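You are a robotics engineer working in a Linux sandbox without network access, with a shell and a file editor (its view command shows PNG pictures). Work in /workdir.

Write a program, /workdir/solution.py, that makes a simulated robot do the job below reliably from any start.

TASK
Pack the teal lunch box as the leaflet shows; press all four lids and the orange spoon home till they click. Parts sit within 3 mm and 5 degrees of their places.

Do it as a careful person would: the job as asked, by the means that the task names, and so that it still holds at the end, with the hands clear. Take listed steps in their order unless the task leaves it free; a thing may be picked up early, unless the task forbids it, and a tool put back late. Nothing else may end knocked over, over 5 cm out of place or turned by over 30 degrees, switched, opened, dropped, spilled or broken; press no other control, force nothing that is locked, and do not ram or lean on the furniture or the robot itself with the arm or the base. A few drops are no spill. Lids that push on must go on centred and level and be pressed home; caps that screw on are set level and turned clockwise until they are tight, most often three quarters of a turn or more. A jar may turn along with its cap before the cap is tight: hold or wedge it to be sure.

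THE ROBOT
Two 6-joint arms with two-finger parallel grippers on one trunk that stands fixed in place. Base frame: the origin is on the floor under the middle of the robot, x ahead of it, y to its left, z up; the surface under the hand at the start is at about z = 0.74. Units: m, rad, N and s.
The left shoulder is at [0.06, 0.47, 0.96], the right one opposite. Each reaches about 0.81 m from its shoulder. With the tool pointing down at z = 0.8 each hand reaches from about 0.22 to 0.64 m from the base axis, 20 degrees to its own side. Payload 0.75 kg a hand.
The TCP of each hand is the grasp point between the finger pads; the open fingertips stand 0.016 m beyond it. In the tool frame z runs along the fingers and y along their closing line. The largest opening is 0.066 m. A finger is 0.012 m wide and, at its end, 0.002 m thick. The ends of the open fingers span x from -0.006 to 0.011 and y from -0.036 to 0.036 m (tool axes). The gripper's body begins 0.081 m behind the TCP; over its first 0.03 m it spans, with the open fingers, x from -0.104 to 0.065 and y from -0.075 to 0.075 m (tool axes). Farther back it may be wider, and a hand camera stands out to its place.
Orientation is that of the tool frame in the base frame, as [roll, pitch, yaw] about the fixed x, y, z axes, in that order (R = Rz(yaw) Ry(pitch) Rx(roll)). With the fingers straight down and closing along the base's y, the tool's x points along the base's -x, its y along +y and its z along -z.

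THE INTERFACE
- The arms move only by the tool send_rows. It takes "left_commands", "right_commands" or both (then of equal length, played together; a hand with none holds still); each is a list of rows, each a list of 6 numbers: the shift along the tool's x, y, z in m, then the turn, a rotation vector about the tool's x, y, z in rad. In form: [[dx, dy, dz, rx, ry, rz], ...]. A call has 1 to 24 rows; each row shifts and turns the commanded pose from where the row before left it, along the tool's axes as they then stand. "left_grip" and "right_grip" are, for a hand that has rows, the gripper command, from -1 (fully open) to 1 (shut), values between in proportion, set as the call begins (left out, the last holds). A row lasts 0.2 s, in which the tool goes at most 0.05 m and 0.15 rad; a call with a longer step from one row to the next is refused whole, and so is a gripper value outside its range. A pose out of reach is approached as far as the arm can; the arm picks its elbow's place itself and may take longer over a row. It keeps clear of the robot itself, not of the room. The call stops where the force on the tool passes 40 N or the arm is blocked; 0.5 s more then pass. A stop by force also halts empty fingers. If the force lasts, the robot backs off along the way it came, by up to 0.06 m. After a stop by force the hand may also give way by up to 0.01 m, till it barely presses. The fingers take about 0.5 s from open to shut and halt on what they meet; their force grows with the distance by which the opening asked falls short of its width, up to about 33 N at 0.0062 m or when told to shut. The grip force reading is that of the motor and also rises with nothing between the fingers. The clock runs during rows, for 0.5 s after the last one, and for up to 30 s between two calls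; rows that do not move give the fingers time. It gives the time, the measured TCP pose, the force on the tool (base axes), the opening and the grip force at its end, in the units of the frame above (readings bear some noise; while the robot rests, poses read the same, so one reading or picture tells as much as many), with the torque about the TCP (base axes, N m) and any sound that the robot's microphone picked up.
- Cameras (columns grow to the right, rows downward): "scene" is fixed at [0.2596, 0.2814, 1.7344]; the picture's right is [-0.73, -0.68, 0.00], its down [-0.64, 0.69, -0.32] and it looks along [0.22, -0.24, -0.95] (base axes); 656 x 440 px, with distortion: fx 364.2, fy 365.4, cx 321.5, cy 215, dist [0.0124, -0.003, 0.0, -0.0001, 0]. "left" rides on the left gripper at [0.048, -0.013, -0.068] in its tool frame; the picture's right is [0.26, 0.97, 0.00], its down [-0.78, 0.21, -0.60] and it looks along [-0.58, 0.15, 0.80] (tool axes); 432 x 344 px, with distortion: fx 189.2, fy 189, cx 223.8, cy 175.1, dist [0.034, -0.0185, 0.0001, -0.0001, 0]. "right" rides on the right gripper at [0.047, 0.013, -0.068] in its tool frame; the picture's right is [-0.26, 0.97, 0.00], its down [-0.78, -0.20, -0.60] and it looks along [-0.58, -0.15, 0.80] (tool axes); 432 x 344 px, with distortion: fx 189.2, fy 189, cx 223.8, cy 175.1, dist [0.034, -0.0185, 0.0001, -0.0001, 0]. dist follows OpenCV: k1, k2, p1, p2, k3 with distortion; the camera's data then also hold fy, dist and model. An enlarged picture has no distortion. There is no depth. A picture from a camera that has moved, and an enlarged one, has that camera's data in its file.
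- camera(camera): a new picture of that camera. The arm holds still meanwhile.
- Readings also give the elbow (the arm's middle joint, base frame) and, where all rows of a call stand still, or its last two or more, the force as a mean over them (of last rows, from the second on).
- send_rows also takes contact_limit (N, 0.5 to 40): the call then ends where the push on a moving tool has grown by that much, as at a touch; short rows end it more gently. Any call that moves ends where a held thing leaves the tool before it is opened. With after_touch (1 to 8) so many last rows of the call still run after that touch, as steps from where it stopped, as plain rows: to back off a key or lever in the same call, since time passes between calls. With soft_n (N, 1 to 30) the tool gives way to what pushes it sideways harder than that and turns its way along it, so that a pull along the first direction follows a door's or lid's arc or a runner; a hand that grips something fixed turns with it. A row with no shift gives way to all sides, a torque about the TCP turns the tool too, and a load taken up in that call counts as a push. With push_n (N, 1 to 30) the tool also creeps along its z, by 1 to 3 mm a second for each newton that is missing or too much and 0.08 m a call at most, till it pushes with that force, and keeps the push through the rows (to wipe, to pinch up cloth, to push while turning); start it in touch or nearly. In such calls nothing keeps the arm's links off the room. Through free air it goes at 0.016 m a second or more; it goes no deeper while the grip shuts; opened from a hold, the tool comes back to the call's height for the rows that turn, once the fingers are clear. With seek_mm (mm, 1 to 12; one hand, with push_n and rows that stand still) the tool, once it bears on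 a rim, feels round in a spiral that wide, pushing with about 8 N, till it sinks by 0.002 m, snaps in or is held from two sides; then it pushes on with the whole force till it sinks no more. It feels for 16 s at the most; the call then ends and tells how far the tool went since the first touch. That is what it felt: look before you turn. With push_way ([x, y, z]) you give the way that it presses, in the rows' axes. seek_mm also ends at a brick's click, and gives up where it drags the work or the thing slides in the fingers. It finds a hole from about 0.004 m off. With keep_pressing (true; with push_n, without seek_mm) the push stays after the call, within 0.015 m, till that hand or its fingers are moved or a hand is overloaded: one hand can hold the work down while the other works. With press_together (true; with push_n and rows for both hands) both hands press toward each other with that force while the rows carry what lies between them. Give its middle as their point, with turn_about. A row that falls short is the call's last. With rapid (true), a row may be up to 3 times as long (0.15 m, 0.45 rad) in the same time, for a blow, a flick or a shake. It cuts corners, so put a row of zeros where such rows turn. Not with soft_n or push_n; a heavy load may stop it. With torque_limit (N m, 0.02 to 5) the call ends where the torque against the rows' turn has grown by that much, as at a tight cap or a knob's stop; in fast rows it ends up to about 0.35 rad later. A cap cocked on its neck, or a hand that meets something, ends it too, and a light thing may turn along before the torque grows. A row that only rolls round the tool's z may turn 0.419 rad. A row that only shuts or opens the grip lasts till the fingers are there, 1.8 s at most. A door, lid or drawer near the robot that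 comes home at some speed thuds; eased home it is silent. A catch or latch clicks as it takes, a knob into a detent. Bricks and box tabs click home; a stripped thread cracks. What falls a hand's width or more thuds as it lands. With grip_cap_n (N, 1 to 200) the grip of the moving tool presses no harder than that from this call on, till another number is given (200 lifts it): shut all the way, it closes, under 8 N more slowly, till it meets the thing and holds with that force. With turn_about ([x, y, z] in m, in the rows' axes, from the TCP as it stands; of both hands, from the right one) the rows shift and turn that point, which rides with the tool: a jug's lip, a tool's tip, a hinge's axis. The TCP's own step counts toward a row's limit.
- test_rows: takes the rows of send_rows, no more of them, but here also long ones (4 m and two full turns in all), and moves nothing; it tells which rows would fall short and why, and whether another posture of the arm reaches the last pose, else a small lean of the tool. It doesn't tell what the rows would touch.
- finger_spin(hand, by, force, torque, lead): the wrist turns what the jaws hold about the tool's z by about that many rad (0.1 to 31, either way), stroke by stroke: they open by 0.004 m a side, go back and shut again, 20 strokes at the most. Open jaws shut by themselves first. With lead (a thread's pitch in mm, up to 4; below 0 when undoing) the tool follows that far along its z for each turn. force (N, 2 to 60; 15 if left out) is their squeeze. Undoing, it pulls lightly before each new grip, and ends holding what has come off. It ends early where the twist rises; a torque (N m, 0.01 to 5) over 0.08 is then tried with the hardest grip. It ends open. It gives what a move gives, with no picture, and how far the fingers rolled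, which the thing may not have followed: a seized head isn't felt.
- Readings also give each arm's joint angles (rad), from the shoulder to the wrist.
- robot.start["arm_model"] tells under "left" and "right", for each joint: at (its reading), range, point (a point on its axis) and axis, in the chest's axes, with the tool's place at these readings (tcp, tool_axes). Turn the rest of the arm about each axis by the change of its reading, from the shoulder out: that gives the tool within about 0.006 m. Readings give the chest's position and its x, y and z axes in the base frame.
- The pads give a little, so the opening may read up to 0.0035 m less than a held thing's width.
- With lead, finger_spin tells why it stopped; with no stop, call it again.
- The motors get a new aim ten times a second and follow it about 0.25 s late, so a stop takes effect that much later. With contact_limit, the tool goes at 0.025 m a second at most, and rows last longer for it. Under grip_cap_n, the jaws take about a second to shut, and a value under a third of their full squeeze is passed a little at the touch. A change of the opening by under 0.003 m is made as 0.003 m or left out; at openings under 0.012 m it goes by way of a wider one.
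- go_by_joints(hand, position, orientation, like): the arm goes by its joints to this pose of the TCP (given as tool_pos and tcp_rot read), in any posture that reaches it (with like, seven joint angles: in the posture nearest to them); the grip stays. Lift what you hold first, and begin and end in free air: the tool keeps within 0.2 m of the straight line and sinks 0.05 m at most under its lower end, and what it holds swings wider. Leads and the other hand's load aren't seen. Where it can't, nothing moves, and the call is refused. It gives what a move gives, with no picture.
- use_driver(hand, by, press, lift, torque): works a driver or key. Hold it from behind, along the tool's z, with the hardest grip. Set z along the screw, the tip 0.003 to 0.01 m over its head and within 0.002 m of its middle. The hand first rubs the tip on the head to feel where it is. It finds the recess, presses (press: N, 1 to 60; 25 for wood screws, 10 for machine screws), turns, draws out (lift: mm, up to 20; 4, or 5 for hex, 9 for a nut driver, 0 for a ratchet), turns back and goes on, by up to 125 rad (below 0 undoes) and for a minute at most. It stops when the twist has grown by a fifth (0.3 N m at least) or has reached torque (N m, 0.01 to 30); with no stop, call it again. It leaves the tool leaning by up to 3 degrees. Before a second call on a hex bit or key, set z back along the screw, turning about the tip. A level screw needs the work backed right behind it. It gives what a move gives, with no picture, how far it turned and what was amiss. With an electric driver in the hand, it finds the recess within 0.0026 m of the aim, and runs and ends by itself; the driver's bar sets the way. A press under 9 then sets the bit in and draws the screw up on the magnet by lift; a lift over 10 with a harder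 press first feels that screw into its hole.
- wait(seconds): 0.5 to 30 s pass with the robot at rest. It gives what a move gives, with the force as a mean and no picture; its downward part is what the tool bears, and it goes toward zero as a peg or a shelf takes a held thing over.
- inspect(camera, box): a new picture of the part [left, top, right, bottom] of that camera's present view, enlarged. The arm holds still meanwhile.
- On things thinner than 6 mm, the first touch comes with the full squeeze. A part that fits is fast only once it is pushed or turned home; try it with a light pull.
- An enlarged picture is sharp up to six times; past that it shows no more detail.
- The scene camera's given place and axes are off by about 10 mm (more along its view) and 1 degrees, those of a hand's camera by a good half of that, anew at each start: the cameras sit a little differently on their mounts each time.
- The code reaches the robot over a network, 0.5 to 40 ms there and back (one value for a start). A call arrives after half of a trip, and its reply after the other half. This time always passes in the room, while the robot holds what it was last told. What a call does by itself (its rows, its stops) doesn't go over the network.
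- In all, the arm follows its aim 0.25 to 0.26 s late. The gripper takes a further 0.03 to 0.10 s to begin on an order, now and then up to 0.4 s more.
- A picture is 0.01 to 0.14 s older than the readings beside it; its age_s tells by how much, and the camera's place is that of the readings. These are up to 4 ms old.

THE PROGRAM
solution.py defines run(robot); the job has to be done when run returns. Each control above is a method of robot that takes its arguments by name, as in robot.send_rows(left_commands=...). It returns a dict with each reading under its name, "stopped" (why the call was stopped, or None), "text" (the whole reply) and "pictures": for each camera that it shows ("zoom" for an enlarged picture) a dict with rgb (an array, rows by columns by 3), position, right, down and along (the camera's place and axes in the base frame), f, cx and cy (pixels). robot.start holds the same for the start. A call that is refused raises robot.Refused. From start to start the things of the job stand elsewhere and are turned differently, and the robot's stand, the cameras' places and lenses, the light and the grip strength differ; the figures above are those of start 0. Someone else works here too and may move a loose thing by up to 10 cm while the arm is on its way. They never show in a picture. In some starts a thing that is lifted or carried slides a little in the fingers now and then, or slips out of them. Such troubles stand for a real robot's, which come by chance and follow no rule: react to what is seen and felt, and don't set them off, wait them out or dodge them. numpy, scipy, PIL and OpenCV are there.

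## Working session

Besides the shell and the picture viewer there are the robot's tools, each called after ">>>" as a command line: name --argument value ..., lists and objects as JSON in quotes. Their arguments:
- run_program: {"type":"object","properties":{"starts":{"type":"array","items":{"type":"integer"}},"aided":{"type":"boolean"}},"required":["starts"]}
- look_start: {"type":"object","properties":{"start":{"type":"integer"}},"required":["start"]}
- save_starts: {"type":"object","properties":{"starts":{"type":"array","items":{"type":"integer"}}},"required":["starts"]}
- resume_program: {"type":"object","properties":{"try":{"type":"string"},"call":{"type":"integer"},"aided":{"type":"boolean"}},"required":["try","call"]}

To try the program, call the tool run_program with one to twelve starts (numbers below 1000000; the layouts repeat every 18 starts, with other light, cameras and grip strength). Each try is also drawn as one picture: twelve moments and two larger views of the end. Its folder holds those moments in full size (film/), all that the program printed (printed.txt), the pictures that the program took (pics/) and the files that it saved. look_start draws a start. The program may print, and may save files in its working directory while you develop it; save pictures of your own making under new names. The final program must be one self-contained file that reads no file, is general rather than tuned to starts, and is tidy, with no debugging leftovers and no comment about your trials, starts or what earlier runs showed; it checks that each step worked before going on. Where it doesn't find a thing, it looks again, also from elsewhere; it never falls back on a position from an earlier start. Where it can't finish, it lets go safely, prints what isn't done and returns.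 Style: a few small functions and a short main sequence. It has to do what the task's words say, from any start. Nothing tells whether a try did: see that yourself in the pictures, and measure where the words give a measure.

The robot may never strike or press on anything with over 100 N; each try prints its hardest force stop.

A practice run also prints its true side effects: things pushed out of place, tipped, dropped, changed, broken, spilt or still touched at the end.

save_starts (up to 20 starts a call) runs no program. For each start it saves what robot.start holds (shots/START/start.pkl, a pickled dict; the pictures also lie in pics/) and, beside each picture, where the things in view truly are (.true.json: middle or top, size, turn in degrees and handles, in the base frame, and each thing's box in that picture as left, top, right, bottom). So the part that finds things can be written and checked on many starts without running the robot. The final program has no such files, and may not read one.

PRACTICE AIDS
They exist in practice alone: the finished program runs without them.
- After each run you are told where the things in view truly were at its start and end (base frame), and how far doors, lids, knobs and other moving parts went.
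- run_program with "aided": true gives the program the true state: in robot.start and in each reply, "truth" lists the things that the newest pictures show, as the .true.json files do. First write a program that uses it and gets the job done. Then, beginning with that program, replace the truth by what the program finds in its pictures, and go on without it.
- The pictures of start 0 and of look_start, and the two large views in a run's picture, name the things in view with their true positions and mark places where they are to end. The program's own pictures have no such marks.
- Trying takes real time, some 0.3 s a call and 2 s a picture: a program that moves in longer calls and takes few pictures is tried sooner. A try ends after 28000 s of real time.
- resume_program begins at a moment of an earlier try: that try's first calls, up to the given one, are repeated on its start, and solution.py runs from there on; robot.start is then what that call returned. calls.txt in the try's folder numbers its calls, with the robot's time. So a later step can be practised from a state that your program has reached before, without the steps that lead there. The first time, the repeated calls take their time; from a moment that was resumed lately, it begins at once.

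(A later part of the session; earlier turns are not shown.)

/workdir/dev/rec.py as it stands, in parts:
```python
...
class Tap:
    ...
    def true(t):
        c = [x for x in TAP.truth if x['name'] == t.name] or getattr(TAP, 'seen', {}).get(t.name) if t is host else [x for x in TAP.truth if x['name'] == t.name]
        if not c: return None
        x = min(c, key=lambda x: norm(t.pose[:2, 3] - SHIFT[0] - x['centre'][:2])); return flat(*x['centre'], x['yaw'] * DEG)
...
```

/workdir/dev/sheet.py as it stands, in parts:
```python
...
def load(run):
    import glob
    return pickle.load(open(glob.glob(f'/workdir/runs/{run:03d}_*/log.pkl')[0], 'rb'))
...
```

```bash
cd /workdir; cat src/80_jobs.py src/90_main.py; cat dev/rec.py; cat dev/none.py dev/e14.py; cat mk lg show
```

```text
# ---------------------------------------------------------------- the leaflet

def list_jobs(bench):
    """The parts in the leaflet's order, with their places in the box. Its y leads to the side with the three rings."""
    box, lid, left, right = bench.box, bench.lid, bench.left, bench.right
    rolls = ((0, 0), (5, 1), (-5, 1), (10, 4), (-10, 4), (16, 9), (-16, 9))

    def along(z, *spots):
        return [(x, 0, z, yaw, cost) for x, cost in spots for yaw in (0, 180)]

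    def divider(name, shape, seat, spots, gates, sway=0, **symmetry):
        grips = Grips(3, along(30, *spots), (0, 12, 24, 35, 43, 51), rolls)
        return Job(bench.add(name, shape, **symmetry), right, box, seat, grips, gates, play=0.8 * MM, drop=15 * MM, sway=sway)

    jobs = [divider("long divider", divider_shape(221, (3, 9, 35, 41)), at(0, 12.5, 4.3), ((-20, 0), (-55, 0.8), (65, 1)),
                    (at(-2.2, 0, 61, tilt=2), at(-1.8, 0, 56, tilt=2), at(1.2, 0, 49, tilt=2), at(0.8, 0, 39, tilt=2), at(z=29)), 2.2 * MM, ends=2)]
    jobs += [divider("short divider", divider_shape(86), at(x, -32.5, 4.3, 90), ((0, 0), (16, 0.5), (-16, 0.5), (30, 1.5), (-30, 1.5)),
                     (at(2, 0, 56), at(2, 0, 50), at(-1, 0, 50), at(z=40)), period=180) for x in (6, 38)]
    pots = {colour: bench.add(f"{colour} {filling} pot", pot_shape(colour), 15)
            for colour, filling in (("green", "guacamole"), ("red", "salsa"), ("yellow", "queso"))}
    jobs += [Job(pot, left, box, at(x, 45, 4.3), Grips(48.5, [(0, 0, 25, 0, 0)]), (at(z=12),), drop=4 * MM)
             for pot, x in zip(pots.values(), (-70, 0, 70))]
    jobs += [Job(bench.add(f"{colour} pot lid", pot_lid_shape(colour), 15), left, pot, at(z=32), Grips(57, [(0, 0, 2.5, 0, 0)]),
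                 (at(z=24),), play=0.8 * MM, stroke=4 * MM) for colour, pot in pots.items()]
    roll = Grips(36, [(x, 0, 19, 0, abs(x) / 3) for x in (0, -12, 12)])
    jobs += [Job(bench.add("foil burrito", burrito_shape(), 180), left, box, at(-53.2, y, 4.3), roll,
                 (at(z=56),), slack=2.3 * MM, drop=20 * MM, cant=cant * DEG, squeeze=5, soft=True)
             for y, cant in ((-53.9, -13), (-10.3, 8))]
    jobs += [Job(bench.add("blue ice pack", ice_shape(), 180), left, box, at(22, -32.5, 4.3, 90), Grips(20, [(0, 0, 37, 0, 0)]),
                 (at(z=50),), slack=2.3 * MM, drop=10 * MM, soft=True),
             Job(bench.add("mandarin", mandarin_shape(), 15), left, box, at(75.2, -32.5, 4.3), Grips(50, [(0, 0, 14, 0, 0)]),
                 (at(z=56),), slack=2.3 * MM, drop=10 * MM, squeeze=5, soft=True)]
    return jobs + [Job(lid, right, box, at(z=52), Grips(16, along(12, (0, 0), (15, 1), (-15, 1)), rolls=rolls[:3]),
                       (at(z=9),), play=0.6 * MM, stroke=1 * MM, held_home=True, covers=True),
                   Job(bench.add("orange spoon", spoon_shape()), right, lid, at(21.2, -50, 9),
                       Grips(12, along(3, (-20, 0), (-10, 0.5), (-30, 0.5)), rolls=rolls[:3]), (at(z=13),), play=0.7 * MM, slack=2.2 * MM, stroke=9 * MM, held_home=True)]


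def survey(bench, jobs):
    """Finds the box, the board and the tray, and the parts on these."""
    for hand in bench.hands:
        hand.find_mount()
        watch(bench, hand)
        if not hand.mount_known:
            hand.find_mount()
    if not any(seek(bench, [bench.box], bench.box.pose[:3, 3], reach) for reach in (0.16, 0.3)):
        raise Trouble("the box is not to be found")
    for hand, name, width, colour in ((bench.left, "board", 228, "wood"), (bench.right, "tray", 268, "dark")):
        tray, parts = bench.add(name, tray_shape(width, colour), 180), [job.thing for job in jobs if job.hand is hand]
        if not any(seek(bench, [tray], bench.box.pose[:3, 3] - (0.04, 0.28 * hand.sign, 0), reach) for reach in (0.12, 0.2)):
            raise Trouble(f"the {name} is not to be found")
        tray.local = max((tray.local @ turned for turned in tray.symmetries), key=lambda place: place[0, 1])
        bench.trays.append(tray)
        surroundings = bench.add("surroundings", surroundings_shape(width, -hand.sign))
        surroundings.parent, surroundings.found = tray, True
        holders = {"long divider": [tray.pose @ at(0, 85, 4, yaw) for yaw in (0, 180)],
                   "short divider": [tray.pose @ at(x, 142, 4) for x in (60, -60)]}
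        if not any(seek(bench, parts, tray.pose[:3, 3], reach, holders) for reach in (0.18, 0.3)):
            raise Trouble("not found: " + ", ".join(part.name for part in parts if not part.found))
        for one, twin in combinations(parts, 2):
            if one.name == twin.name:
                one.local, twin.local = sorted((one.local, twin.local), key=lambda place: norm(place[:3, 3] - hand.shoulder))
        for part in parts:
            part.attach(tray)
    for hand in bench.hands:
        bench.adjust(snap([hand], bench.box))


# ---------------------------------------------------------------- the whole job

def give_up(bench, jobs):
    """Sets down what is still held: where it came from if that can be done, or else gently where the hand is."""
    for job in jobs:
        if job.hand.load is job.thing:
            try:
                recover(bench, job)
                if job.hand.load:
                    put_back(bench, job)
            except Trouble:
                hand, hull = job.hand, job.hand.hull()
                clearance = -Relief(bench.standing(), hand.tool.pose[:3, 3], 0).depth(hand.tool.pose, hull)
                hand.lower(TIP, raised(hand.tool.pose, -clearance))
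                let_go(bench, hand, job.grips)


def run(robot):
    bench = Bench(robot)
    jobs = list_jobs(bench)
    try:
        survey(bench, jobs)
        for number, job in enumerate(jobs):
            if job.covers:
                review(bench, jobs[:number], jobs[number:])
            pack(bench, job, jobs[number + 1:])
    except Trouble as trouble:
        print(f"Giving up: {trouble}.")
        give_up(bench, jobs)
    for hand in bench.hands:
        watch(bench, hand)
    undone = [job.thing.name for job in jobs if not job.done]
    print("Not done: " + ", ".join(undone) if undone else "The lunch box is packed and closed.")


import pickle, time, os, traceback
np.set_printoptions(precision=2, suppress=True, linewidth=220)
LOG = open('log.txt', 'w'); U = spread(1, 1, 1, 1, 1, 1); TAP = None; T0 = time.time()
import builtins
def say(*a): builtins.print(f'[{len(TAP.log)} {TAP.time:.0f} {time.time() - T0:.0f}]', *a, file=LOG, flush=True)
class Tap:
    """records every call"""
    def __init__(s, robot):
        s.r = robot; s.start = robot.start; s.Refused = robot.Refused; s.log = [('start', {}, dict(robot.start), None)]; s.tag = None; s.truth = {}; s.time = 0; s.limit = 2600; s.seen = {}; s.see(robot.start)
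    def see(s, r):
        if r.get('truth'): s.truth = r['truth']; s.seen.update({x['name']: [x] for x in s.truth})
    def __getattr__(s, name):
        def f(**kw):
            if s.time > s.limit: raise TimeoutError
            r = getattr(s.r, name)(**kw); s.log.append((name, kw, r, s.tag)); s.see(r); s.time = r.get('time', s.time)
            odd = {k: v for k, v in r.items() if v is not None and not k.startswith(('left', 'right', 'chest')) and 'times;' not in k and 'allow a turn' not in k and 'so far' not in k and k not in ('text', 'truth', 'pictures', 'time')}
            if odd or any(w in r.get('text', '') for w in ('click', 'thud', 'sound', 'heard')): say('   !!', odd, [l for l in r['text'].split('\n') if any(w in l for w in ('click', 'thud', 'sound', 'heard'))])
            return r
        return f
    def save(s): pickle.dump(s.log, open('log.pkl', 'wb'))
def overlay(P, bodies, scene, k=2, reach=2, gamma=0.75):
    im = (255 * (np.clip(P.rgb, 0, 255) / 255) ** gamma).astype(np.uint8)
    im = cv2.resize(im, None, fx=k, fy=k, interpolation=cv2.INTER_CUBIC)
    for l in trace(P, bodies, scene, fine=True):
        e, c = find_edges(P, l, reach); j = (np.abs(e) + 99 * (c == 0)).argmin(1); m, c = e[np.arange(len(j)), j], c[np.arange(len(j)), j]; px = P.project(apply(l.body.pose, l.points))[0]
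        for u, mm, cc in zip(px, m, c):
            col = (0, 255, 0) if cc > 0 and abs(mm) < 0.6 else (255, 255, 0) if cc > 0 and abs(mm) < 1.3 else (255, 0, 0) if cc > 0 else (255, 0, 255)
            cv2.circle(im, tuple(np.round(((u + .5) * k - .5) * 8).astype(int)), 9, col, -1, cv2.LINE_AA, 3)
    return im
def short(n): return ''.join(w[:3] for w in n.split())
def state(b):
    fr = b.kit + [f for h in (*b.hands, b.overhead) for f in (h.tool, h.camera)]
    return dict(frames=[(f.local.copy(), fr.index(f.parent) if f.parent else None, f.found) for f in fr], names=[t.name for t in b.kit], over=b.overhead.doubt,
                hands=[dict(bias=h.bias.copy(), memories=h.memories[-1:], doubt=h.doubt, q=h.q.copy(), width=h.width, load=b.kit.index(h.load) if h.load else None, arm=h.forearm.local, lead=h.lead.copy(), command=h.command.copy(), mount_known=h.mount_known) for h in b.hands])
STATES = []
def versus(b, thing, host):
    """map and truth: thing in the host's frame"""
    def true(t):
        c = [x for x in TAP.truth if x['name'] == t.name] or getattr(TAP, 'seen', {}).get(t.name) if t is host else [x for x in TAP.truth if x['name'] == t.name]
        if not c: return None
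        x = min(c, key=lambda x: norm(t.pose[:2, 3] - SHIFT[0] - x['centre'][:2])); return flat(*x['centre'], x['yaw'] * DEG)
    SHIFT = [np.zeros(2)]; h = true(host)
    if h is None: return ''
    SHIFT[0] = host.pose[:2, 3] - h[:2, 3]; a = true(thing)
    if a is None or h is None: return ''
    m = inv(h) @ a
    c = lambda t: pose((t.points.min(0) + t.points.max(0)) / 2); e = inv(host.pose @ c(host)) @ thing.pose @ c(thing)
    return f'true {m[:3, 3] / MM} yaw {yaw_of(m) / DEG:.0f} tilt {[x.get("tilt") for x in TAP.truth if x["name"] == thing.name]} map-true {(e - m)[:3, 3] / MM}'
def spy():
    g = globals(); adjust = Bench.adjust
    def adjust2(b, pictures, focus=None, loose=(), fixed=()):
        before = {h: h.tool.local for h in pictures}; n = len(TAP.log); STATES.append((n, TAP.tag, [h.side for h in pictures], focus and b.kit.index(focus), {b.kit.index(k): v for k, v in dict(loose).items()}, state(b)))
        M = adjust(b, pictures, focus, loose, fixed)
        say('  look', *[f'{h.side[0]} {offset(before[h], h.tool.local) / U}' for h in pictures], ' '.join(f'{short(t.name)}:{m.share:.2f}/{m.count}' for t, m in M.items() if m.count > 9))
        for h, P in pictures.items():
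            cv2.imwrite(f'v{n:04d}{h.side[0]}.jpg', overlay(P, b.things() + h.fingers, b.scene())[..., ::-1])
            if h.load: say('    in hand', h.load.local[:3, 3] / MM, Rotation.from_matrix(h.load.local[:3, :3]).as_euler('xyz') / DEG, ' in box', offset(np.eye(4), inv(b.box.pose) @ h.load.pose) / U, versus(b, h.load, b.box))
        return M
    Bench.adjust = adjust2
    swoop = Arm.swoop
    def swoop2(h, top, goal, spot, wrist):
        n = len(TAP.log); swoop(h, top, goal, spot, wrist); say('  swoop', len(TAP.log) - n, offset(goal @ pose(spot), h.read @ pose(spot)) / U, 'dq', (h.q[3:] - wrist) * 1000)
    tv = g['travel']
    def tv2(b, h, goal):
        r = h.reading(goal); tv(b, h, goal); say('  swoop travel', h.side[0], offset(r, h.read) / U)
    g['travel'] = tv2
    Arm.swoop = swoop2
    lower = Hand.lower
    def lower2(h, spot, *goals):
        ok = lower(h, spot, *goals); say('  lower', ok, offset(goals[-1] @ pose(spot), h.tool.pose @ pose(spot)) / U); return ok
    Hand.lower = lower2
    press = Arm.press
    def press2(h, *a, **k):
        r = h.read; n = len(TAP.log); ok = press(h, *a, **k); say('  press', offset(r, h.read) / U, ' '.join('%.1f:%.0f%s' % ((x[2][h.side + '_tool_pos'][2] - r[2, 3]) / MM, x[2][h.side + '_force'][2], '*' * bool(x[2].get('heard'))) for x in TAP.log[n:])); return ok
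    Arm.press = press2
    wr = Hand.wriggle
    def wr2(h, spot, goal, sway):
        wr(h, spot, goal, sway); say('  wriggle', offset(goal @ pose(spot), h.tool.pose @ pose(spot)) / U)
    Hand.wriggle = wr2
    slid = Bench.has_slid
    def slid2(b, h, P):
        l = h.load.local; r = slid(b, h, P)
        if r: say('SLID', offset(l, h.load.local) / U)
        return r
    Bench.has_slid = slid2
    g['print'] = lambda *a: say('TROUBLE', *a)
    cs = g['check_seat']
    def cs2(b, job):
        try: cs(b, job)
        finally: say('END', job.thing.name, np.array(job.misfit()) / U[[0, 0, 3]], 'done' * job.done, versus(b, job.thing, b.box))
    g['check_seat'] = cs2
    grip = Hand.grip
    def grip2(h, w, *a):
        grip(h, w, *a); say(f'  grip {h.side[0]} {w / MM:.1f} -> {h.width / MM:.1f}', TAP.log[-1][2][h.side + '_grip_force'])
    Hand.grip = grip2
    def traced(name, show):
        f = g[name]
        def f2(*a, **k):
            say(name, *[x.thing.name if isinstance(x, Job) else getattr(x, 'name', getattr(x, 'side', '')) for x in a[1:]]); t = time.process_time()
            r = f(*a, **k)
            if show: say(' ', name, '->', show(r, *a), f'cpu {time.process_time() - t:.1f}')
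            return r
        g[name] = f2
    def eul(m): return f'{apply(m, TIP) / MM} {Rotation.from_matrix(m[:3, :3] @ about_y(np.pi)).as_euler("yxz") / DEG}'
    for name, show in dict(seek=lambda r, *a: r, find_again=None, tamp=None, put_back=None, fetch=None, deliver=None, take_stock=None, choose_grip=lambda r, *a: (eul(r[0]), eul(r[1])[-16:]), choose_seat=lambda r, *a: (round(yaw_of(r[0]) / DEG), round(r[1] / MM, 1)),
                           choose_stand=lambda r, b, *a: (b.box.pose[:2, 3] / MM, round(yaw_of(b.box.pose) / DEG), r and (r[0].side, eul(r[1]), r[3][:2, 3] / MM, round(yaw_of(r[3]) / DEG)))).items():
        if name in g: traced(name, show)
real_run = globals().get('run')
def main(R):
    g = globals(); pk = g['pack']; rv = g['review']
    def pk2(b, job, rest): R.tag = job.thing.name; return pk(b, job, rest)
    def rv2(b, packed, rest):
        R.tag = 'review'; rv(b, packed, rest); say('REVIEW', *[f'{short(j.thing.name)} {j.misfit()[0] / MM:.1f} {versus(b, j.thing, b.box)};' for j in packed if j.soft])
    g['pack'], g['review'] = pk2, rv2
    real_run(R)
def run(robot):
    global TAP
    TAP = Tap(robot); spy()
    try: main(TAP)
    except Exception: say(traceback.format_exc())
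    finally: TAP.save(); pickle.dump(STATES, open('states.pkl', 'wb')); say('cpu', time.process_time())

def main(R):
    b = Bench(R); jobs = list_jobs(b); R.limit = 1100
    survey(b, jobs)
    jobs = [jobs[k] for k in (0, 1, 2, 9, 10, 11, 12)]
        R.tag = job.thing.name
        pack(b, job, jobs[k + 1:])
    R.tag = 'review'; review(b, jobs, []); say('REVIEW', *[f'{short(j.thing.name)} {j.misfit()[0] / MM:.1f} {versus(b, j.thing, b.box)};' for j in jobs if j.soft])
#!/bin/bash
# mk dev/x.py : solution.py = sources + recorder + experiment
cd /workdir; cat src/*.py dev/rec.py "$@" > solution.py; python3 -m py_compile solution.py
#!/usr/bin/env python3
# lg RUN [from to] [-v]: compact log
import sys,re
a=[x for x in sys.argv[1:] if x[0]!='-']; v='-v' in sys.argv; q='-q' in sys.argv
lo,hi=(int(a[1]),int(a[2])) if len(a)>2 else (16,10**9)
cur=''; out=[]; n=0
def rnd(t): return re.sub(r'\s+',' ',re.sub(r'-?\d+\.\d*',lambda m:('%.1f'%float(m.group())).replace('-0.0','0').replace('.0','') if ':' not in t[max(0,m.start()-1):m.start()] else m.group()[1:],t)).replace('[ ','[').replace(' ]',']')
for l in open(f'/workdir/runs/{a[0]}/log.txt'):
    m=re.match(r'\[(\d+) (\d+) \d+\] (.*)',l)
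    if not m:
        if lo<=n<=hi: print(l.rstrip()[:200])
        continue
    n,t=int(m.group(1)),m.group(3).strip()
    w=t.split()
    if 'stops so far' in t and 'stopped' not in t and 'heard' not in t: continue
    if w[0] in('fetch','deliver','tamp'): cur=''.join(x[:3] for x in w[1:])
    if not lo<=n<=hi or (w[0] in('choose_grip','choose_seat','choose_stand','seek') and '->' not in t): continue
    if q and w[0] in('look','in','swoop','grip','choose_seat','deliver','seek'): continue
    if w[0]=='swoop':
        if not v: continue
    if w[0]=='grip' and not v and w[2]!='0.0': continue
    if w[0]=='look': t=' '.join(x for x in w if ':' not in x or x.startswith(('teal',cur or 'teal')))
    if w[0]=='in' and not v: t=t[t.index('in box'):]; t='   '+re.sub(r'true \[.*?\] yaw \S+ ','',t)
    print(n,rnd(t)[:260])
#!/bin/bash
# show RUN cols names... : overlays side by side into pics/a.png
cd /workdir; rm -f pics/a.png; python3 - "$@" <<'PY'
import sys,cv2,numpy as np,glob
run,cols,names=sys.argv[1],int(sys.argv[2]),sys.argv[3:]
ims=[]
for n in names:
    r=run
    if ':' in n: r,n=n.split(':')
    f=f'runs/{r}/v{int(n[:-1]):04d}{n[-1]}.jpg'; im=cv2.resize(cv2.imread(f),(864,688))
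    w=min(864,1728//cols); im=cv2.resize(im,(w,w*688//864),interpolation=cv2.INTER_AREA); cv2.putText(im,r+' '+n,(4,16),0,.5,(255,255,255),1); ims.append(im)
while len(ims)%cols: ims.append(ims[0]*0)
cv2.imwrite('pics/a.png',np.vstack([np.hstack(ims[i:i+cols]) for i in range(0,len(ims),cols)]))
PY
```

```bash
cd /workdir; cat dev/t9.py; cd dev; ls ../runs | sed 's/_start.*//' | uniq -c | tr '\n' ' '; python3 t9.py "foil burrito" 017 018 019 020 021 2>&1 | cut -c1-200
```

```text
# every release of a soft thing: truth before and after
from w import *
name = sys.argv[1]
for run in sys.argv[2:]:
  for d in sorted(glob.glob(f'/workdir/runs/{run}_start*')):
    if not os.path.exists(d + '/log.pkl'): continue
    L = pickle.load(open(d + '/log.pkl', 'rb')); box = None; rows = []; tilt0 = None
    for i, (nm, kw, r, tag) in enumerate(L):
        T = r.get('truth') or []; box = next((x for x in T if x['name'] == 'teal lunch box'), box); c = [x for x in T if x['name'] == name]
        if tag in (name,) and c and 'left_tool_pos' in r:
            B = inv(flat(*box['centre'][:2], TABLE, box['yaw'] * DEG)); tip = np.array(r['left_tool_pos']); c.sort(key=lambda x: norm(tip[:2] - x['centre'][:2]))
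            rows.append((i, kw.get('left_grip'), [np.r_[apply(B, x['centre']) / MM, wrap(x['yaw'] - box['yaw'], 180), x['tilt']] for x in c], r['left_grip_width'] / MM, box['yaw']))
    held = False
    for k, (i, g, c, w, yaw) in enumerate(rows):
        if g == 1: held = True; tilt0 = rows[k - 1][2][0][4]
        elif g is not None and held:
            held = False; a = rows[k - 1][2]; z = rows[min(k + 3, len(rows) - 1)][2]; z.sort(key=lambda x: norm(x[:2] - a[0][:2]))
            other = f' other {z[1][0] - a[1][0]:+.1f} {z[1][1] - a[1][1]:+.1f}' if len(a) > 1 and len(z) > 1 and norm(a[1][:2]) < 110 else ''
            print(d[-11:].replace('_start', '/').replace('/0', '0', 1)[-6:], i, f'box {yaw:4.0f} t0 {tilt0:2.0f} | held {a[0][0]:.1f} {a[0][1]:.1f} z{a[0][2]:.0f} yaw{a[0][3]:.0f} t{a[0][4]:2.0f} | w {w:.1f} | moved {z[0][0] - a[0][0]:+.1f} {z[0][1] - a[0][1]:+.1f} | end {z[0][0]:.1f} {z[0][1]:.1f} t{z[0][4]:.0f}' + other)
      1 002       1 003       1 004       1 005       1 006       2 007       1 008       1 009       1 010      10 011       4 012       8 013       8 015       1 016       9 017       8 018       8 019       6 020      10 021       8 022       1 023 018/5 178 box  -85 t0  2 | held -339.0 71.8 z23 yaw-5 t24 | w 38.5 | moved -0.6 -7.0 | end -339.6 64.8 t2
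018/5 219 box  -85 t0  2 | held -339.5 66.8 z23 yaw-6 t25 | w 38.5 | moved -0.8 -9.0 | end -340.3 57.9 t2
018/5 258 box  -85 t0  2 | held -341.2 58.0 z23 yaw-7 t21 | w 38.9 | moved +0.6 -4.1 | end -340.6 53.9 t2
018/5 301 box  -85 t0  2 | held -340.5 54.9 z23 yaw-7 t23 | w 38.5 | moved -0.3 -3.0 | end -340.8 51.9 t8
018/5 342 box  -85 t0  2 | held -339.8 51.8 z23 yaw-5 t26 | w 38.5 | moved -0.3 -4.0 | end -340.1 47.8 t11
018/7 206 box   -2 t0  2 | held -52.1 -54.9 z23 yaw1 t22 | w 38.5 | moved +0.1 -3.0 | end -52.0 -57.9 t11
019/13 536 box  -86 t0  2 | held -51.9 -54.5 z24 yaw0 t 2 | w 39.5 | moved +0.0 +0.0 | end -51.9 -54.5 t2
019/13 595 box  -86 t0  2 | held -53.8 -9.3 z31 yaw1 t11 | w 38.1 | moved -0.8 +3.1 | end -54.6 -6.2 t2 other -0.9 +1.1
019/13 616 box  -86 t0  2 | held -53.6 -7.3 z21 yaw0 t 0 | w 38.9 | moved +0.0 +0.0 | end -53.6 -7.3 t2 other -0.9 +1.1
019/13 637 box  -86 t0  2 | held -53.6 -6.3 z21 yaw0 t 1 | w 38.1 | moved -0.1 -1.0 | end -53.6 -7.3 t2 other -0.1 -2.0
019/13 652 box  -86 t0  2 | held -53.6 -6.3 z21 yaw0 t 2 | w 38.6 | moved -0.1 -1.0 | end -53.6 -7.3 t2 other +0.0 +0.0
019/13 669 box  -86 t0  2 | held -52.6 -6.3 z21 yaw0 t 2 | w 38.9 | moved +0.0 +0.0 | end -52.6 -6.3 t2 other +0.0 +0.0
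019/13 687 box  -86 t0  2 | held -51.6 -6.4 z21 yaw0 t 2 | w 38.9 | moved -0.1 -2.0 | end -51.7 -8.4 t2 other +0.0 +0.0
019/13 707 box  -86 t0  2 | held -51.6 -7.4 z21 yaw0 t 1 | w 38.4 | moved +0.1 +1.0 | end -51.6 -6.4 t2 other +0.0 +0.0
019/13 722 box  -86 t0  2 | held -50.5 -5.5 z21 yaw0 t 3 | w 39.2 | moved +0.0 +0.0 | end -50.5 -5.5 t2 other +0.0 +0.0
019/4 655 box  -84 t0  2 | held -53.0 -54.8 z24 yaw0 t 2 | w 38.2 | moved -1.0 +0.1 | end -54.0 -54.7 t2
019/4 706 box  -84 t0  2 | held -51.5 -11.7 z32 yaw-2 t 2 | w 39.3 | moved -0.9 +1.1 | end -52.4 -10.6 t2 other +0.0 +0.0
019/5 687 box  -96 t0  2 | held -51.5 -55.7 z22 yaw-1 t 4 | w 37.1 | moved -4.5 +4.6 | end -56.0 -51.1 t2
019/5 831 box -100 t0  2 | held -51.8 -11.2 z33 yaw1 t 4 | w 38.5 | moved -1.2 +0.8 | end -53.0 -10.4 t2 other +0.5 -3.0
019/5 1046 box -100 t0  2 | held -54.9 -57.4 z21 yaw0 t 2 | w 38.9 | moved +0.8 +1.2 | end -54.1 -56.2 t2 other +0.0 +0.0
019/5 1061 box -100 t0  2 | held -54.7 -58.4 z21 yaw0 t 0 | w 38.9 | moved +0.8 +1.2 | end -53.9 -57.2 t2 other +0.0 +0.0
019/5 1075 box -100 t0  2 | held -54.7 -58.4 z21 yaw0 t 1 | w 38.2 | moved +0.0 +0.0 | end -54.7 -58.4 t1 other -0.2 +1.0
019/5 1089 box -100 t0  1 | held -54.9 -57.4 z21 yaw0 t 1 | w 38.5 | moved +1.0 +0.2 | end -53.9 -57.2 t2 other +0.0 +0.0
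019/7 665 box   -1 t0  2 | held -53.1 -52.9 z24 yaw-1 t 2 | w 39.4 | moved -0.0 +1.0 | end -53.1 -51.9 t2
019/7 772 box   -1 t0  1 | held -54.1 -54.0 z25 yaw-1 t 4 | w 38.9 | moved +0.0 -1.0 | end -54.0 -55.0 t2
020/1 242 box  -94 t0  0 | held -51.7 -49.7 z24 yaw-1 t11 | w 38.5 | moved -0.9 -2.1 | end -52.5 -51.8 t2
020/1 308 box  -94 t0  2 | held -53.2 -12.7 z34 yaw0 t11 | w 38.5 | moved -0.2 +3.0 | end -53.4 -9.8 t2 other +0.0 +0.0
020/11 216 box  -85 t0  0 | held -52.6 -50.6 z29 yaw0 t14 | w 39.0 | moved -0.3 -4.0 | end -53.0 -54.6 t2
020/11 270 box  -85 t0  2 | held -54.5 -14.3 z34 yaw0 t 8 | w 38.4 | moved -0.8 +2.1 | end -55.3 -12.2 t2 other -0.1 -1.0
020/3 250 box  -86 t0  2 | held -52.7 -51.4 z24 yaw1 t13 | w 39.2 | moved -0.3 -4.0 | end -53.0 -55.4 t2
020/3 310 box  -86 t0  2 | held -53.1 -14.3 z28 yaw0 t 4 | w 38.5 | moved +0.1 +2.0 | end -53.0 -12.3 t2 other +0.0 +0.0
020/5 283 box  -90 t0  2 | held -55.0 -51.0 z24 yaw0 t12 | w 39.2 | moved +1.0 -2.0 | end -54.0 -53.0 t2
020/5 345 box  -90 t0  2 | held -54.0 -14.0 z30 yaw-1 t 9 | w 38.5 | moved +0.0 +2.0 | end -54.0 -12.0 t2 other +0.0 -3.0
020/7 211 box    2 t0  2 | held -67.4 248.5 z22 yaw-87 t 2 | w 13.6 | moved +0.0 +0.0 | end -67.4 248.5 t2
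020/7 259 box    3 t0  2 | held -52.8 -51.2 z22 yaw1 t12 | w 38.4 | moved +0.9 -3.2 | end -51.9 -54.4 t2
020/7 313 box    3 t0  2 | held -51.8 -14.3 z35 yaw0 t 7 | w 38.4 | moved -0.9 +1.1 | end -52.8 -13.3 t2 other -0.1 -1.0
020/9 213 box  -93 t0  0 | held -53.4 -50.9 z24 yaw1 t12 | w 38.5 | moved +0.2 -3.0 | end -53.3 -53.9 t2
020/9 251 box  -93 t0  2 | held -52.4 -13.8 z35 yaw0 t 7 | w 38.1 | moved +0.9 +1.1 | end -51.4 -12.7 t2 other +0.1 -1.0
021/10 533 box -169 t0  2 | held -55.8 -51.3 z35 yaw-1 t13 | w 39.2 | moved +0.4 -3.1 | end -55.4 -54.4 t2
021/10 579 box -169 t0  2 | held -56.4 -12.5 z35 yaw0 t18 | w 38.3 | moved +5.7 +3.0 | end -50.7 -9.5 t2 other +0.0 +0.0
021/14 568 box -173 t0  2 | held -56.3 -48.5 z25 yaw0 t11 | w 38.4 | moved +0.7 -2.1 | end -55.6 -50.6 t2
021/14 641 box -173 t0  2 | held -55.8 -11.3 z40 yaw0 t10 | w 38.8 | moved +0.4 +3.0 | end -55.4 -8.3 t2 other +0.0 +0.0
021/17 564 box    0 t0  2 | held -55.0 -51.0 z24 yaw-1 t14 | w 38.9 | moved +1.0 -5.0 | end -54.0 -56.0 t2
021/6 563 box  -92 t0  2 | held -53.3 -49.9 z25 yaw0 t14 | w 38.4 | moved -0.8 -5.0 | end -54.1 -54.9 t2
021/6 621 box  -92 t0  2 | held -53.5 -14.9 z36 yaw1 t 7 | w 38.7 | moved +0.9 +2.0 | end -52.6 -12.8 t2 other +0.0 +0.0
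021/8 568 box  -88 t0 11 | held -53.9 -52.1 z23 yaw-1 t23 | w 38.6 | moved -1.1 -4.0 | end -55.0 -56.1 t2
021/8 667 box  -89 t0  2 | held -52.5 -12.2 z36 yaw0 t10 | w 38.6 | moved +0.2 +0.1 | end -52.2 -12.1 t2 other +1.0 -2.0
```

```bash
cd /workdir; python3 - <<'EOF'
import json,glob
for f in sorted(glob.glob('shots/*/pics/*scene*.true.json'))[:3]:
    d=json.load(open(f))
    d=d if isinstance(d,list) else d.get('things',d)
    for x in d:
        if 'burrito' in x['name'] or 'ice' in x['name'] or 'manda' in x['name']: print(x)
EOF
cat dev/rs.py dev/e16b.py; cat dev/w.py | head -80; df -h /workdir | tail -1
```

```text
{'name': 'foil burrito', 'centre': [0.415, 0.291, 0.762], 'size': [0.104, 0.036, 0.036], 'yaw': -88.0, 'tilt': 0, 'foot_top_z': [0.744, 0.78], 'box': [257, 279, 290, 316]}
{'name': 'foil burrito', 'centre': [0.34, 0.288, 0.762], 'size': [0.104, 0.036, 0.036], 'yaw': -88.0, 'tilt': 0, 'foot_top_z': [0.744, 0.78], 'box': [278, 298, 312, 336]}
{'name': 'blue ice pack', 'centre': [0.319, 0.178, 0.766], 'size': [0.072, 0.02, 0.045], 'yaw': 125.0, 'tilt': 0, 'foot_top_z': [0.744, 0.789], 'box': [324, 275, 335, 306]}
{'name': 'mandarin', 'centre': [0.421, 0.178, 0.762], 'size': [0.05, 0.05, 0.037], 'yaw': 2.0, 'tilt': 0, 'foot_top_z': [0.744, 0.781], 'box': [293, 255, 311, 274]}
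{'name': 'foil burrito', 'centre': [0.406, 0.304, 0.762], 'size': [0.104, 0.036, 0.036], 'yaw': -90.0, 'tilt': 0, 'foot_top_z': [0.744, 0.78], 'box': [259, 63, 286, 109]}
{'name': 'foil burrito', 'centre': [0.331, 0.303, 0.762], 'size': [0.104, 0.036, 0.036], 'yaw': -90.0, 'tilt': 0, 'foot_top_z': [0.744, 0.78], 'box': [229, 76, 255, 122]}
{'name': 'blue ice pack', 'centre': [0.322, 0.19, 0.766], 'size': [0.072, 0.02, 0.045], 'yaw': 0.0, 'tilt': 0, 'foot_top_z': [0.744, 0.789], 'box': [238, 129, 274, 156]}
{'name': 'mandarin', 'centre': [0.409, 0.191, 0.762], 'size': [0.05, 0.05, 0.037], 'yaw': 0.0, 'tilt': 0, 'foot_top_z': [0.744, 0.781], 'box': [282, 116, 304, 139]}
{'name': 'foil burrito', 'centre': [0.391, 0.283, 0.762], 'size': [0.104, 0.036, 0.036], 'yaw': -86.0, 'tilt': 0, 'foot_top_z': [0.744, 0.78], 'box': [305, 82, 324, 111]}
{'name': 'foil burrito', 'centre': [0.316, 0.277, 0.762], 'size': [0.104, 0.036, 0.036], 'yaw': -86.0, 'tilt': 0, 'foot_top_z': [0.744, 0.78], 'box': [274, 76, 295, 118]}
{'name': 'blue ice pack', 'centre': [0.303, 0.173, 0.766], 'size': [0.072, 0.02, 0.045], 'yaw': -43.0, 'tilt': 0, 'foot_top_z': [0.744, 0.789], 'box': [271, 121, 299, 148]}
{'name': 'mandarin', 'centre': [0.402, 0.17, 0.762], 'size': [0.05, 0.05, 0.037], 'yaw': 4.0, 'tilt': 0, 'foot_top_z': [0.744, 0.781], 'box': [315, 119, 335, 141]}


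class Replay:
    """the looks of a run, with the map as it stood before each"""
    def __init__(s, run):
        s.L = pickle.load(open(f'/workdir/runs/{run}/log.pkl', 'rb')); s.S = pickle.load(open(f'/workdir/runs/{run}/states.pkl', 'rb'))
    def at(s, n, which=0):
        e = [x for x in s.S if x[0] == n][which]; st = e[-1]
        class F: start = s.L[0][2]
        b = Bench(F); jobs = list_jobs(b)
        for nm in st['names'][len(b.kit):]:
            if nm == 'surroundings': b.add(nm, surroundings_shape(*((228, 1) if b.kit[-1].name == 'board' else (268, -1))))
            else: b.add(nm, tray_shape(*((228, 'wood') if nm == 'board' else (268, 'dark'))), 180)
        fr = b.kit + [f for h in (*b.hands, b.overhead) for f in (h.tool, h.camera)]; b.overhead.doubt = st.get('over', 1); b.trays = [t for t in b.kit if t.name in ('board', 'tray')]
        for h, d in zip(b.hands, st['hands']):
            h.__dict__.update(d); h.load = b.kit[d['load']] if d['load'] is not None else None; h.read = h.forward(h.q); h.forearm.local = d.get('arm', h.forearm.local)
            for f, w in zip(h.fingers, (1, -1)): f.local = pose((0, w * h.width / 2, 0))
        for f, (l, p, fo) in zip(fr, st['frames']): f.local, f.parent, f.found = l, fr[p] if p is not None else None, fo
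        P = {}
        for side in e[2]:
            h = getattr(b, side.replace('scene', 'overhead')); r = [x[2] for x in s.L[:n] if x[0] == 'inspect' and x[1]['camera'] == side][-1]; P[h] = Picture(r['pictures']['zoom'], h.camera)
        class T: truth = ([x[2]['truth'] for x in s.L[:n] if x[2].get('truth')] or [[]])[-1]; log = []; time = 0
        focus = b.kit[e[3]] if len(e) > 5 and e[3] is not None else None
        return b, jobs, P, focus, {b.kit[k]: v for k, v in e[-2].items()}
def resumed(R, run, n):
    """the bench of an earlier run at its look n, on the live robot"""
    Q = Replay(run); b, jobs, P, focus, loose = Q.at(n); b.robot.robot = R; R.log += [('pad', {}, {}, None)] * (n - len(R.log)); R.log[0] = Q.L[0]
    for e in Q.L[n - 3:n]: R.see(e[2])
    b.adjust(P, focus, loose); del Q
    return b, jobs


def truth_of(b, thing):
    T = TAP.truth; box = TAP.seen['teal lunch box'][0]; B = inv(flat(*box['centre'][:2], TABLE, box['yaw'] * DEG)); m = apply(inv(b.box.pose) @ thing.pose, (0, 0, 0.018))
    x = min((x for x in T if x['name'] == thing.name), key=lambda x: norm(apply(B, x['centre']) - m)); t = apply(B, x['centre'])
    return t[:2] / MM, (m - t)[:2] / MM, x['tilt']
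def main(R):
    b, jobs = resumed(R, RUN, N); rng = np.random.default_rng(SEED); pair = jobs[9:11]; hand = b.left; R.tag = 'drag'; R.limit = 1e5
    seats = [j.seat for j in pair]; dr = Hand.draw
    def dr2(h, spot, shift, force):
        n = len(R.log); a = apply(h.read, spot); dr(h, spot, shift, force); A = b.box.pose[:3, :3]
        say('DRAW', shift @ A / MM, '->', (apply(h.read, spot) - a) @ A / MM, 'calls', len(R.log) - n)
    Hand.draw = dr2
    def looks():
        out = []
        for k, v in enumerate((None, (0.2, 88, 0), (0.27, 88, 60))):
            if v: travel(b, hand, hand.view(apply(b.box.pose, (-0.053, -0.032, 0.03)), *v))
            hand.grip(WIDE_OPEN); M = b.adjust(snap(b.hands if k == 0 else [hand], b.box), b.box, {j.thing: STANDING for j in pair})
            out.append(' '.join(f'{truth_of(b, j.thing)[1]} {M[j.thing].share:.2f}' for j in pair))
        say('SEEN', *[truth_of(b, j.thing)[::2] for j in pair], '|', ' | '.join(out))
    looks()
    for k in range(8):
        job = pair[k % 2]; d = rng.uniform((-3, -2.5), (3, 2.5 - 1.2 * (k % 2))) * (k // 2 % 2 == 0); job.seat = at(*d) @ seats[k % 2]; before = truth_of(b, job.thing)[0]; want = (job.seat - job.thing.local)[:2, 3] / MM
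        try: drag(b, job)
        except Trouble as t: say('TROUBLE', t)
        say('DRAGGED', k % 2, 'want', want, 'got', truth_of(b, job.thing)[0] - before); looks()
RUN, N, SEED = '020_start7', 319, 0
# offline helpers on top of the real sources
import sys, glob, pickle, time, json, os
sys.path.insert(0, '/workdir/dev')
from sheet import load, pic, mosaic, sheet
for f in sorted(glob.glob('/workdir/src/*.py')): exec(compile(open(f).read(), f, 'exec'))
exec(open('/workdir/dev/rec.py').read().replace("open('log.txt', 'w')", "sys.stdout").replace('def run(', 'def run_('))
def given(p): return pose(p['position'], Rotation.from_matrix(np.array([p['right'], p['down'], p['along']]).T).as_matrix())
draw = overlay
def ms(M): return ' '.join(f'{short(b.name)}:{m.share:.2f}/{m.count}' for b, m in M.items() if m.count)
def eul(m): return f'{apply(m, TIP) / MM} {Rotation.from_matrix(m[:3, :3] @ about_y(np.pi)).as_euler("yxz") / DEG}'
def true_bench(s):
    """a bench with the map filled from the truth of a saved start"""
    class F: start = pickle.load(open(f'/workdir/shots/{s}/start.pkl', 'rb'))
    tr = json.load(open(glob.glob(f'/workdir/shots/{s}/pics/*scene.true.json')[0])); tr = tr if isinstance(tr, list) else tr.get('things', tr)
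    b = Bench(F); jobs = list_jobs(b); tr = list(tr)
    for t in b.kit[:]:
        x = next(x for x in tr if x['name'] == t.name); tr.remove(x)
        t.local = flat(*x['centre'][:2], TABLE + .004 * (t is not b.box), x['yaw'] * DEG); t.found = True
    tray = b.add('tray', tray_shape(268, 'dark'), 180); tray.local = jobs[0].thing.local @ at(0, -83, -4)
    board = b.add('board', tray_shape(228, 'wood'), 180)
    pots = np.mean([j.thing.pose[:3, 3] for j in jobs[3:6]], 0); P = sorted((j.thing.pose[:2, 3] for j in jobs[3:6]), key=lambda p: p[1]); y = np.arctan2(*(P[2] - P[0])[::-1]) + np.pi
    board.local = flat(*pots[:2], TABLE, y) @ at(0, -133)
    for t, w, i in ((tray, 268, -1), (board, 228, 1)):
        t.found = True; u = b.add('surroundings', surroundings_shape(w, i)); u.parent, u.found = t, True
    b.trays = [board, tray]
    return b, jobs
class Replay:
    """the looks of a run, with the map as it stood before each"""
    def __init__(s, run):
        s.L = pickle.load(open(f'/workdir/runs/{run}/log.pkl', 'rb')); s.S = pickle.load(open(f'/workdir/runs/{run}/states.pkl', 'rb'))
    def at(s, n, which=0):
        global TAP
        e = [x for x in s.S if x[0] == n][which]; st = e[-1]
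        class F: start = s.L[0][2]
        b = Bench(F); jobs = list_jobs(b)
        for nm in st['names'][len(b.kit):]:
            if nm == 'surroundings': b.add(nm, surroundings_shape(*((228, 1) if b.kit[-1].name == 'board' else (268, -1))))
            else: b.add(nm, tray_shape(*((228, 'wood') if nm == 'board' else (268, 'dark'))), 180)
        fr = b.kit + [f for h in (*b.hands, b.overhead) for f in (h.tool, h.camera)]; b.overhead.doubt = st.get('over', 1); b.trays = [t for t in b.kit if t.name in ('board', 'tray')]
        for h, d in zip(b.hands, st['hands']):
            h.__dict__.update(d); h.load = b.kit[d['load']] if d['load'] is not None else None; h.read = h.forward(h.q); h.forearm.local = d.get('arm', h.forearm.local)
            for f, w in zip(h.fingers, (1, -1)): f.local = pose((0, w * h.width / 2, 0))
        for f, (l, p, fo) in zip(fr, st['frames']): f.local, f.parent, f.found = l, fr[p] if p is not None else None, fo
        P = {}
        for side in e[2]:
            h = getattr(b, side.replace('scene', 'overhead')); r = [x[2] for x in s.L[:n] if x[0] == 'inspect' and x[1]['camera'] == side][-1]; P[h] = Picture(r['pictures']['zoom'], h.camera)
        class T: truth = ([x[2]['truth'] for x in s.L[:n] if x[2].get('truth')] or [[]])[-1]; log = []; time = 0
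        TAP = T
        focus = b.kit[e[3]] if len(e) > 5 and e[3] is not None else None
        return b, jobs, P, focus, {b.kit[k]: v for k, v in e[-2].items()}
def views(b, P, k=2): return [overlay(p, b.things() + h.fingers, b.scene(), k) for h, p in P.items()]
def save(ims, cols=2):
    w = min(864, 1728 // cols); ims = [cv2.resize(i, (w, w * 688 // 864), interpolation=cv2.INTER_AREA) for i in ims]
    while len(ims) % cols: ims.append(ims[0] * 0)
    cv2.imwrite('/workdir/pics/a.png', np.vstack([np.hstack(ims[i:i + cols]) for i in range(0, len(ims), cols)])[..., ::-1])
def track(run, lo, hi, side, spot=TIP, frame=None):
    """the read pose after each call, against the first, in the box's axes"""
    R = Replay(run); n = max(x[0] for x in R.S if x[0] <= lo); b = R.at(n, -1)[0]; h = getattr(b, side); A = b.box.pose[:3, :3]; first = None
    if h.load is not None and spot is TIP: spot = apply(h.load.local, h.load.middle)
    for i in range(lo - 1, hi):
        nm, kw, r, _ = R.L[i]
        if side + '_tool_pos' not in r: continue
        Arm.note(h, r); m = h.read @ pose(spot)
        if first is None: first = m; q0 = h.q
        o = offset(first, m); print(i + 1, nm[:4], len(kw.get(side + '_commands', [])), o[:3] @ A / MM, o[3:] @ A / DEG, 'dq', np.round((h.q - q0) * 1000).astype(int), 'F', np.array(r[side + '_force']) @ A, round(r[side + '_grip_width'] / MM, 1), r.get('heard') or '')
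def follow(run, lo, hi, side, name, near=None):
    """the true pose of a thing in the box after each call, beside the read fingertips"""
    L = pickle.load(open(f'/workdir/runs/{run}/log.pkl', 'rb')); first = None; box = None
    for i in range(hi):
        nm, kw, r, _ = L[i]; T = r.get('truth') or []
        box = next((x for x in T if x['name'] == 'teal lunch box'), box)
        if i < lo - 1 or nm != 'send_rows': continue
        B = flat(*box['centre'][:2], TABLE, box['yaw'] * DEG); A = B[:3, :3]
        tip = apply(pose(r[side + '_tool_pos'], Rotation.from_euler('xyz', r[side + '_tcp_rot']).as_matrix()), TIP)
        if first is None: first = tip
        c = sorted((x for x in T if x['name'] == name), key=lambda x: norm(tip[:2] - x['centre'][:2]))[:1]
        print(i + 1, len(kw.get(side + '_commands', [])), 'tip', (tip - first) @ A / MM, 'w %.1f' % (r[side + '_grip_width'] / MM), 'F', np.array(r[side + '_force']) @ A, *[f"thing {apply(inv(B), x['centre']) / MM} {x['yaw'] - box['yaw']:.0f} t{x.get('tilt')}" for x in c], 'box', box['centre'][:2])
def joints(run, lo, hi, side):
    """commanded and read joints, call by call"""
    R = Replay(run); e = max((x for x in R.S if x[0] <= lo), key=lambda x: x[0]); n = e[0]; b = R.at(n, -1)[0]; h = getattr(b, side); cmd = h.command; q0 = h.q; print('lead', (h.lead * 1000).round().astype(int).tolist(), 'q', q0)
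/dev/vda        252G  7.5G   74G  10% /
```

```bash
cd /workdir; ls runs/019_start13 | grep -v '^v0' | head -20; ls -d src_*; for r in 019_start13 019_start4 019_start5 019_start7 018_start5 018_start7; do echo == $r; ./lg $r -q | awk '/fetch foil/{p=1} /fetch blue/{p=0} p' | grep -E "choose_grip|TROUBLE|END|SLID" | cut -c1-170 | head -12;  awk '/fetch foil/{p=1} /fetch blue/{p=0} p' runs/$r/log.txt | grep "grip l 0.0" | awk '{printf "%s:%s ", $1, $8}'; echo; done
```

```text
calls.txt
film
film.png
log.pkl
log.txt
pics
printed.txt
solution.py
states.pkl
src_019
src_021
== 019_start13
488 choose_grip -> ('[0 0 17] [0 -24 0]', '[0 -24 0]') cpu 0.1
542 END foil burrito [1.2 0 0] true [-51.9 -54.5 -7] yaw 0 tilt [2, 2] map-true [-0.9 1.4 0.4]
542 choose_grip -> ('[0 0 17] [0 20 0]', '.] [0 20 0]') cpu 0.1
601 END foil burrito [3.8 3.5 1.8] true [-54.6 -6.2 -7] yaw 0 tilt [2, 2] map-true [0.6 -0.9 3.9]
601 TROUBLE foil burrito: the foil burrito does not sit right
603 choose_grip -> ('[-0.5 -3.7 25.7] [-1.9 20.3 -0.3]', '9] [0 20 0]') cpu 0.1
616 TROUBLE foil burrito: the fingers did not close on the foil burrito as they should
618 choose_grip -> ('[-0.5 -3.8 25.6] [-1.9 20.3 -0.5]', '9] [0 20 0]') cpu 0.1
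637 TROUBLE foil burrito: the fingers did not close on the foil burrito as they should
639 choose_grip -> ('[-0.5 -2.9 25.7] [-1.9 20.3 -0.6]', '9] [0 20 0]') cpu 0.1
652 TROUBLE foil burrito: the fingers did not close on the foil burrito as they should
654 choose_grip -> ('[-0.5 -3.1 25.7] [-1.9 20.3 -0.5]', '9] [0 20 0]') cpu 0.1
[499:36.7 [565:36.1 [616:23.0 [637:17.4 [652:26.6 [669:0.0 [687:19.0 [707:26.9 [722:23.0 [739:29.7 
== 019_start4
612 choose_grip -> ('[0 0 17] [0 -24 0]', '[0 -24 0]') cpu 0.1
661 END foil burrito [0.3 0 0] true [-54 -54.6 -7] yaw 0 tilt [2, 2] map-true [1.1 0.5 0.4]
661 choose_grip -> ('[0 0 17] [0 20 0]', '.] [0 20 0]') cpu 0.1
712 END foil burrito [1.9 0 0] true [-54 -54.6 -7] yaw 0 tilt [2, 2] map-true [2.2 44.8 0.4]
[629:37.1 [677:36.4 
== 019_start5
633 choose_grip -> ('[0 0 17] [0 24 0]', '.] [0 24 0]') cpu 0.1
693 END foil burrito [4.5 1.9 0.8] true [-56 -51.1 -7] yaw 179 tilt [2, 2] map-true [1 1 2.3]
693 TROUBLE foil burrito: the foil burrito does not sit right
695 choose_grip -> ('[0.1 -4.2 16.2] [-11.8 -23.3 0.7]', '[-12 -24 0]') cpu 0.1
706 TROUBLE foil burrito: the fingers met something on their way down to the foil burrito
708 choose_grip -> ('[0.1 -4.8 16] [-11.8 -23.3 1.1]', '[-12 -24 0]') cpu 0.1
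717 TROUBLE foil burrito: the fingers met something on their way down to the foil burrito
719 choose_grip -> ('[0.1 -4.7 16] [-11.8 -23.3 1]', '[-12 -24 0]') cpu 0.1
727 TROUBLE foil burrito: the fingers met something on their way down to the foil burrito
729 choose_grip -> ('[0.1 -2.6 16.1] [-11.8 -23.3 1]', '[-12 -24 0]') cpu 0.1
738 TROUBLE foil burrito: the fingers met something on their way down to the foil burrito
740 choose_grip -> ('[0.1 -2.4 16.1] [-11.8 -23.3 1.1]', '[-12 -24 0]') cpu 0.1
[652:37.1 [796:35.3 [1046:0.0 [1061:0.0 [1075:23.8 [1089:29.9 
== 019_start7
611 choose_grip -> ('[0 0 17] [0 -24 0]', '[0 -24 0]') cpu 0.1
671 END foil burrito [3 2 0.9] true [-53.1 -51.9 -7] yaw -1 tilt [2, 2] map-true [0.6 0.4 2.4]
671 TROUBLE foil burrito: the foil burrito does not sit right
673 choose_grip -> ('[-0.1 -2.7 15] [-0.6 -23.3 1.1]', '[0 -24 0]') cpu 0.1
685 TROUBLE foil burrito: the fingers met something on their way down to the foil burrito
687 choose_grip -> ('[-0.1 -2.8 15] [-0.6 -23.3 1.1]', '[0 -24 0]') cpu 0.1
697 TROUBLE foil burrito: the fingers met something on their way down to the foil burrito
699 choose_grip -> ('[-0.1 -0.9 15] [-0.6 -23.3 1.1]', '[0 -24 0]') cpu 0.1
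720 TROUBLE foil burrito: the fingers met something on their way down to the foil burrito
722 choose_grip -> ('[-0.1 -2 15] [-0.6 -23.3 1.2]', '[0 -24 0]') cpu 0.1
778 END foil burrito [1.4 0 0] true [-54 -55 -7] yaw -1 tilt [2, 2] map-true [0.1 1.2 0.4]
778 choose_grip -> ('[-12 0 18] [-12 20 0]', '[-12 20 0]') cpu 0.1
[626:36.4 [740:36.8 [848:36.2 
== 018_start5
135 choose_grip -> ('[0 0 16] [-12 0 0]', '[-12 -24 0]') cpu 0.1
155 TROUBLE foil burrito: its place can't be reached as it is held
171 SLID [-0.4 0.9 2 0.3 -1.7 0.2]
180 choose_grip -> ('[0 0 16] [-12 0 0]', '[-12 -24 0]') cpu 0.1
196 TROUBLE foil burrito: its place can't be reached as it is held
221 choose_grip -> ('[0 0 16] [-12 0 0]', '[-12 -24 0]') cpu 0.1
236 TROUBLE foil burrito: its place can't be reached as it is held
260 choose_grip -> ('[0 0 16] [-12 0 0]', '[-12 -24 0]') cpu 0.1
276 TROUBLE foil burrito: its place can't be reached as it is held
303 choose_grip -> ('[0 0 16] [-12 0 0]', '[-12 -24 0]') cpu 0.1
319 TROUBLE foil burrito: its place can't be reached as it is held
344 choose_grip -> ('[0 0 16] [-12 -16 0]', '[-12 -24 0]') cpu 0.1
[151:34.6 [192:34.6 [235:34.9 [272:34.6 [315:34.6 [354:34.6 
== 018_start7
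163 choose_grip -> ('[0 0 15] [0 0 0]', '[0 -24 0]') cpu 0.1
211 END foil burrito [3.1 1.6 0.4] true [-52 -57.9 -7] yaw -0 tilt [2, 11] map-true [0.2 0.8 2]
211 TROUBLE foil burrito: the foil burrito does not sit right
213 TROUBLE foil burrito: no grip reaches both the thing and its place
215 TROUBLE foil burrito: no grip reaches both the thing and its place
217 TROUBLE foil burrito: no grip reaches both the thing and its place
219 TROUBLE foil burrito: no grip reaches both the thing and its place
221 TROUBLE foil burrito: no grip reaches both the thing and its place
223 TROUBLE foil burrito: no grip reaches both the thing and its place
225 TROUBLE foil burrito: no grip reaches both the thing and its place
227 TROUBLE foil burrito: no grip reaches both the thing and its place
[179:34.6 
```

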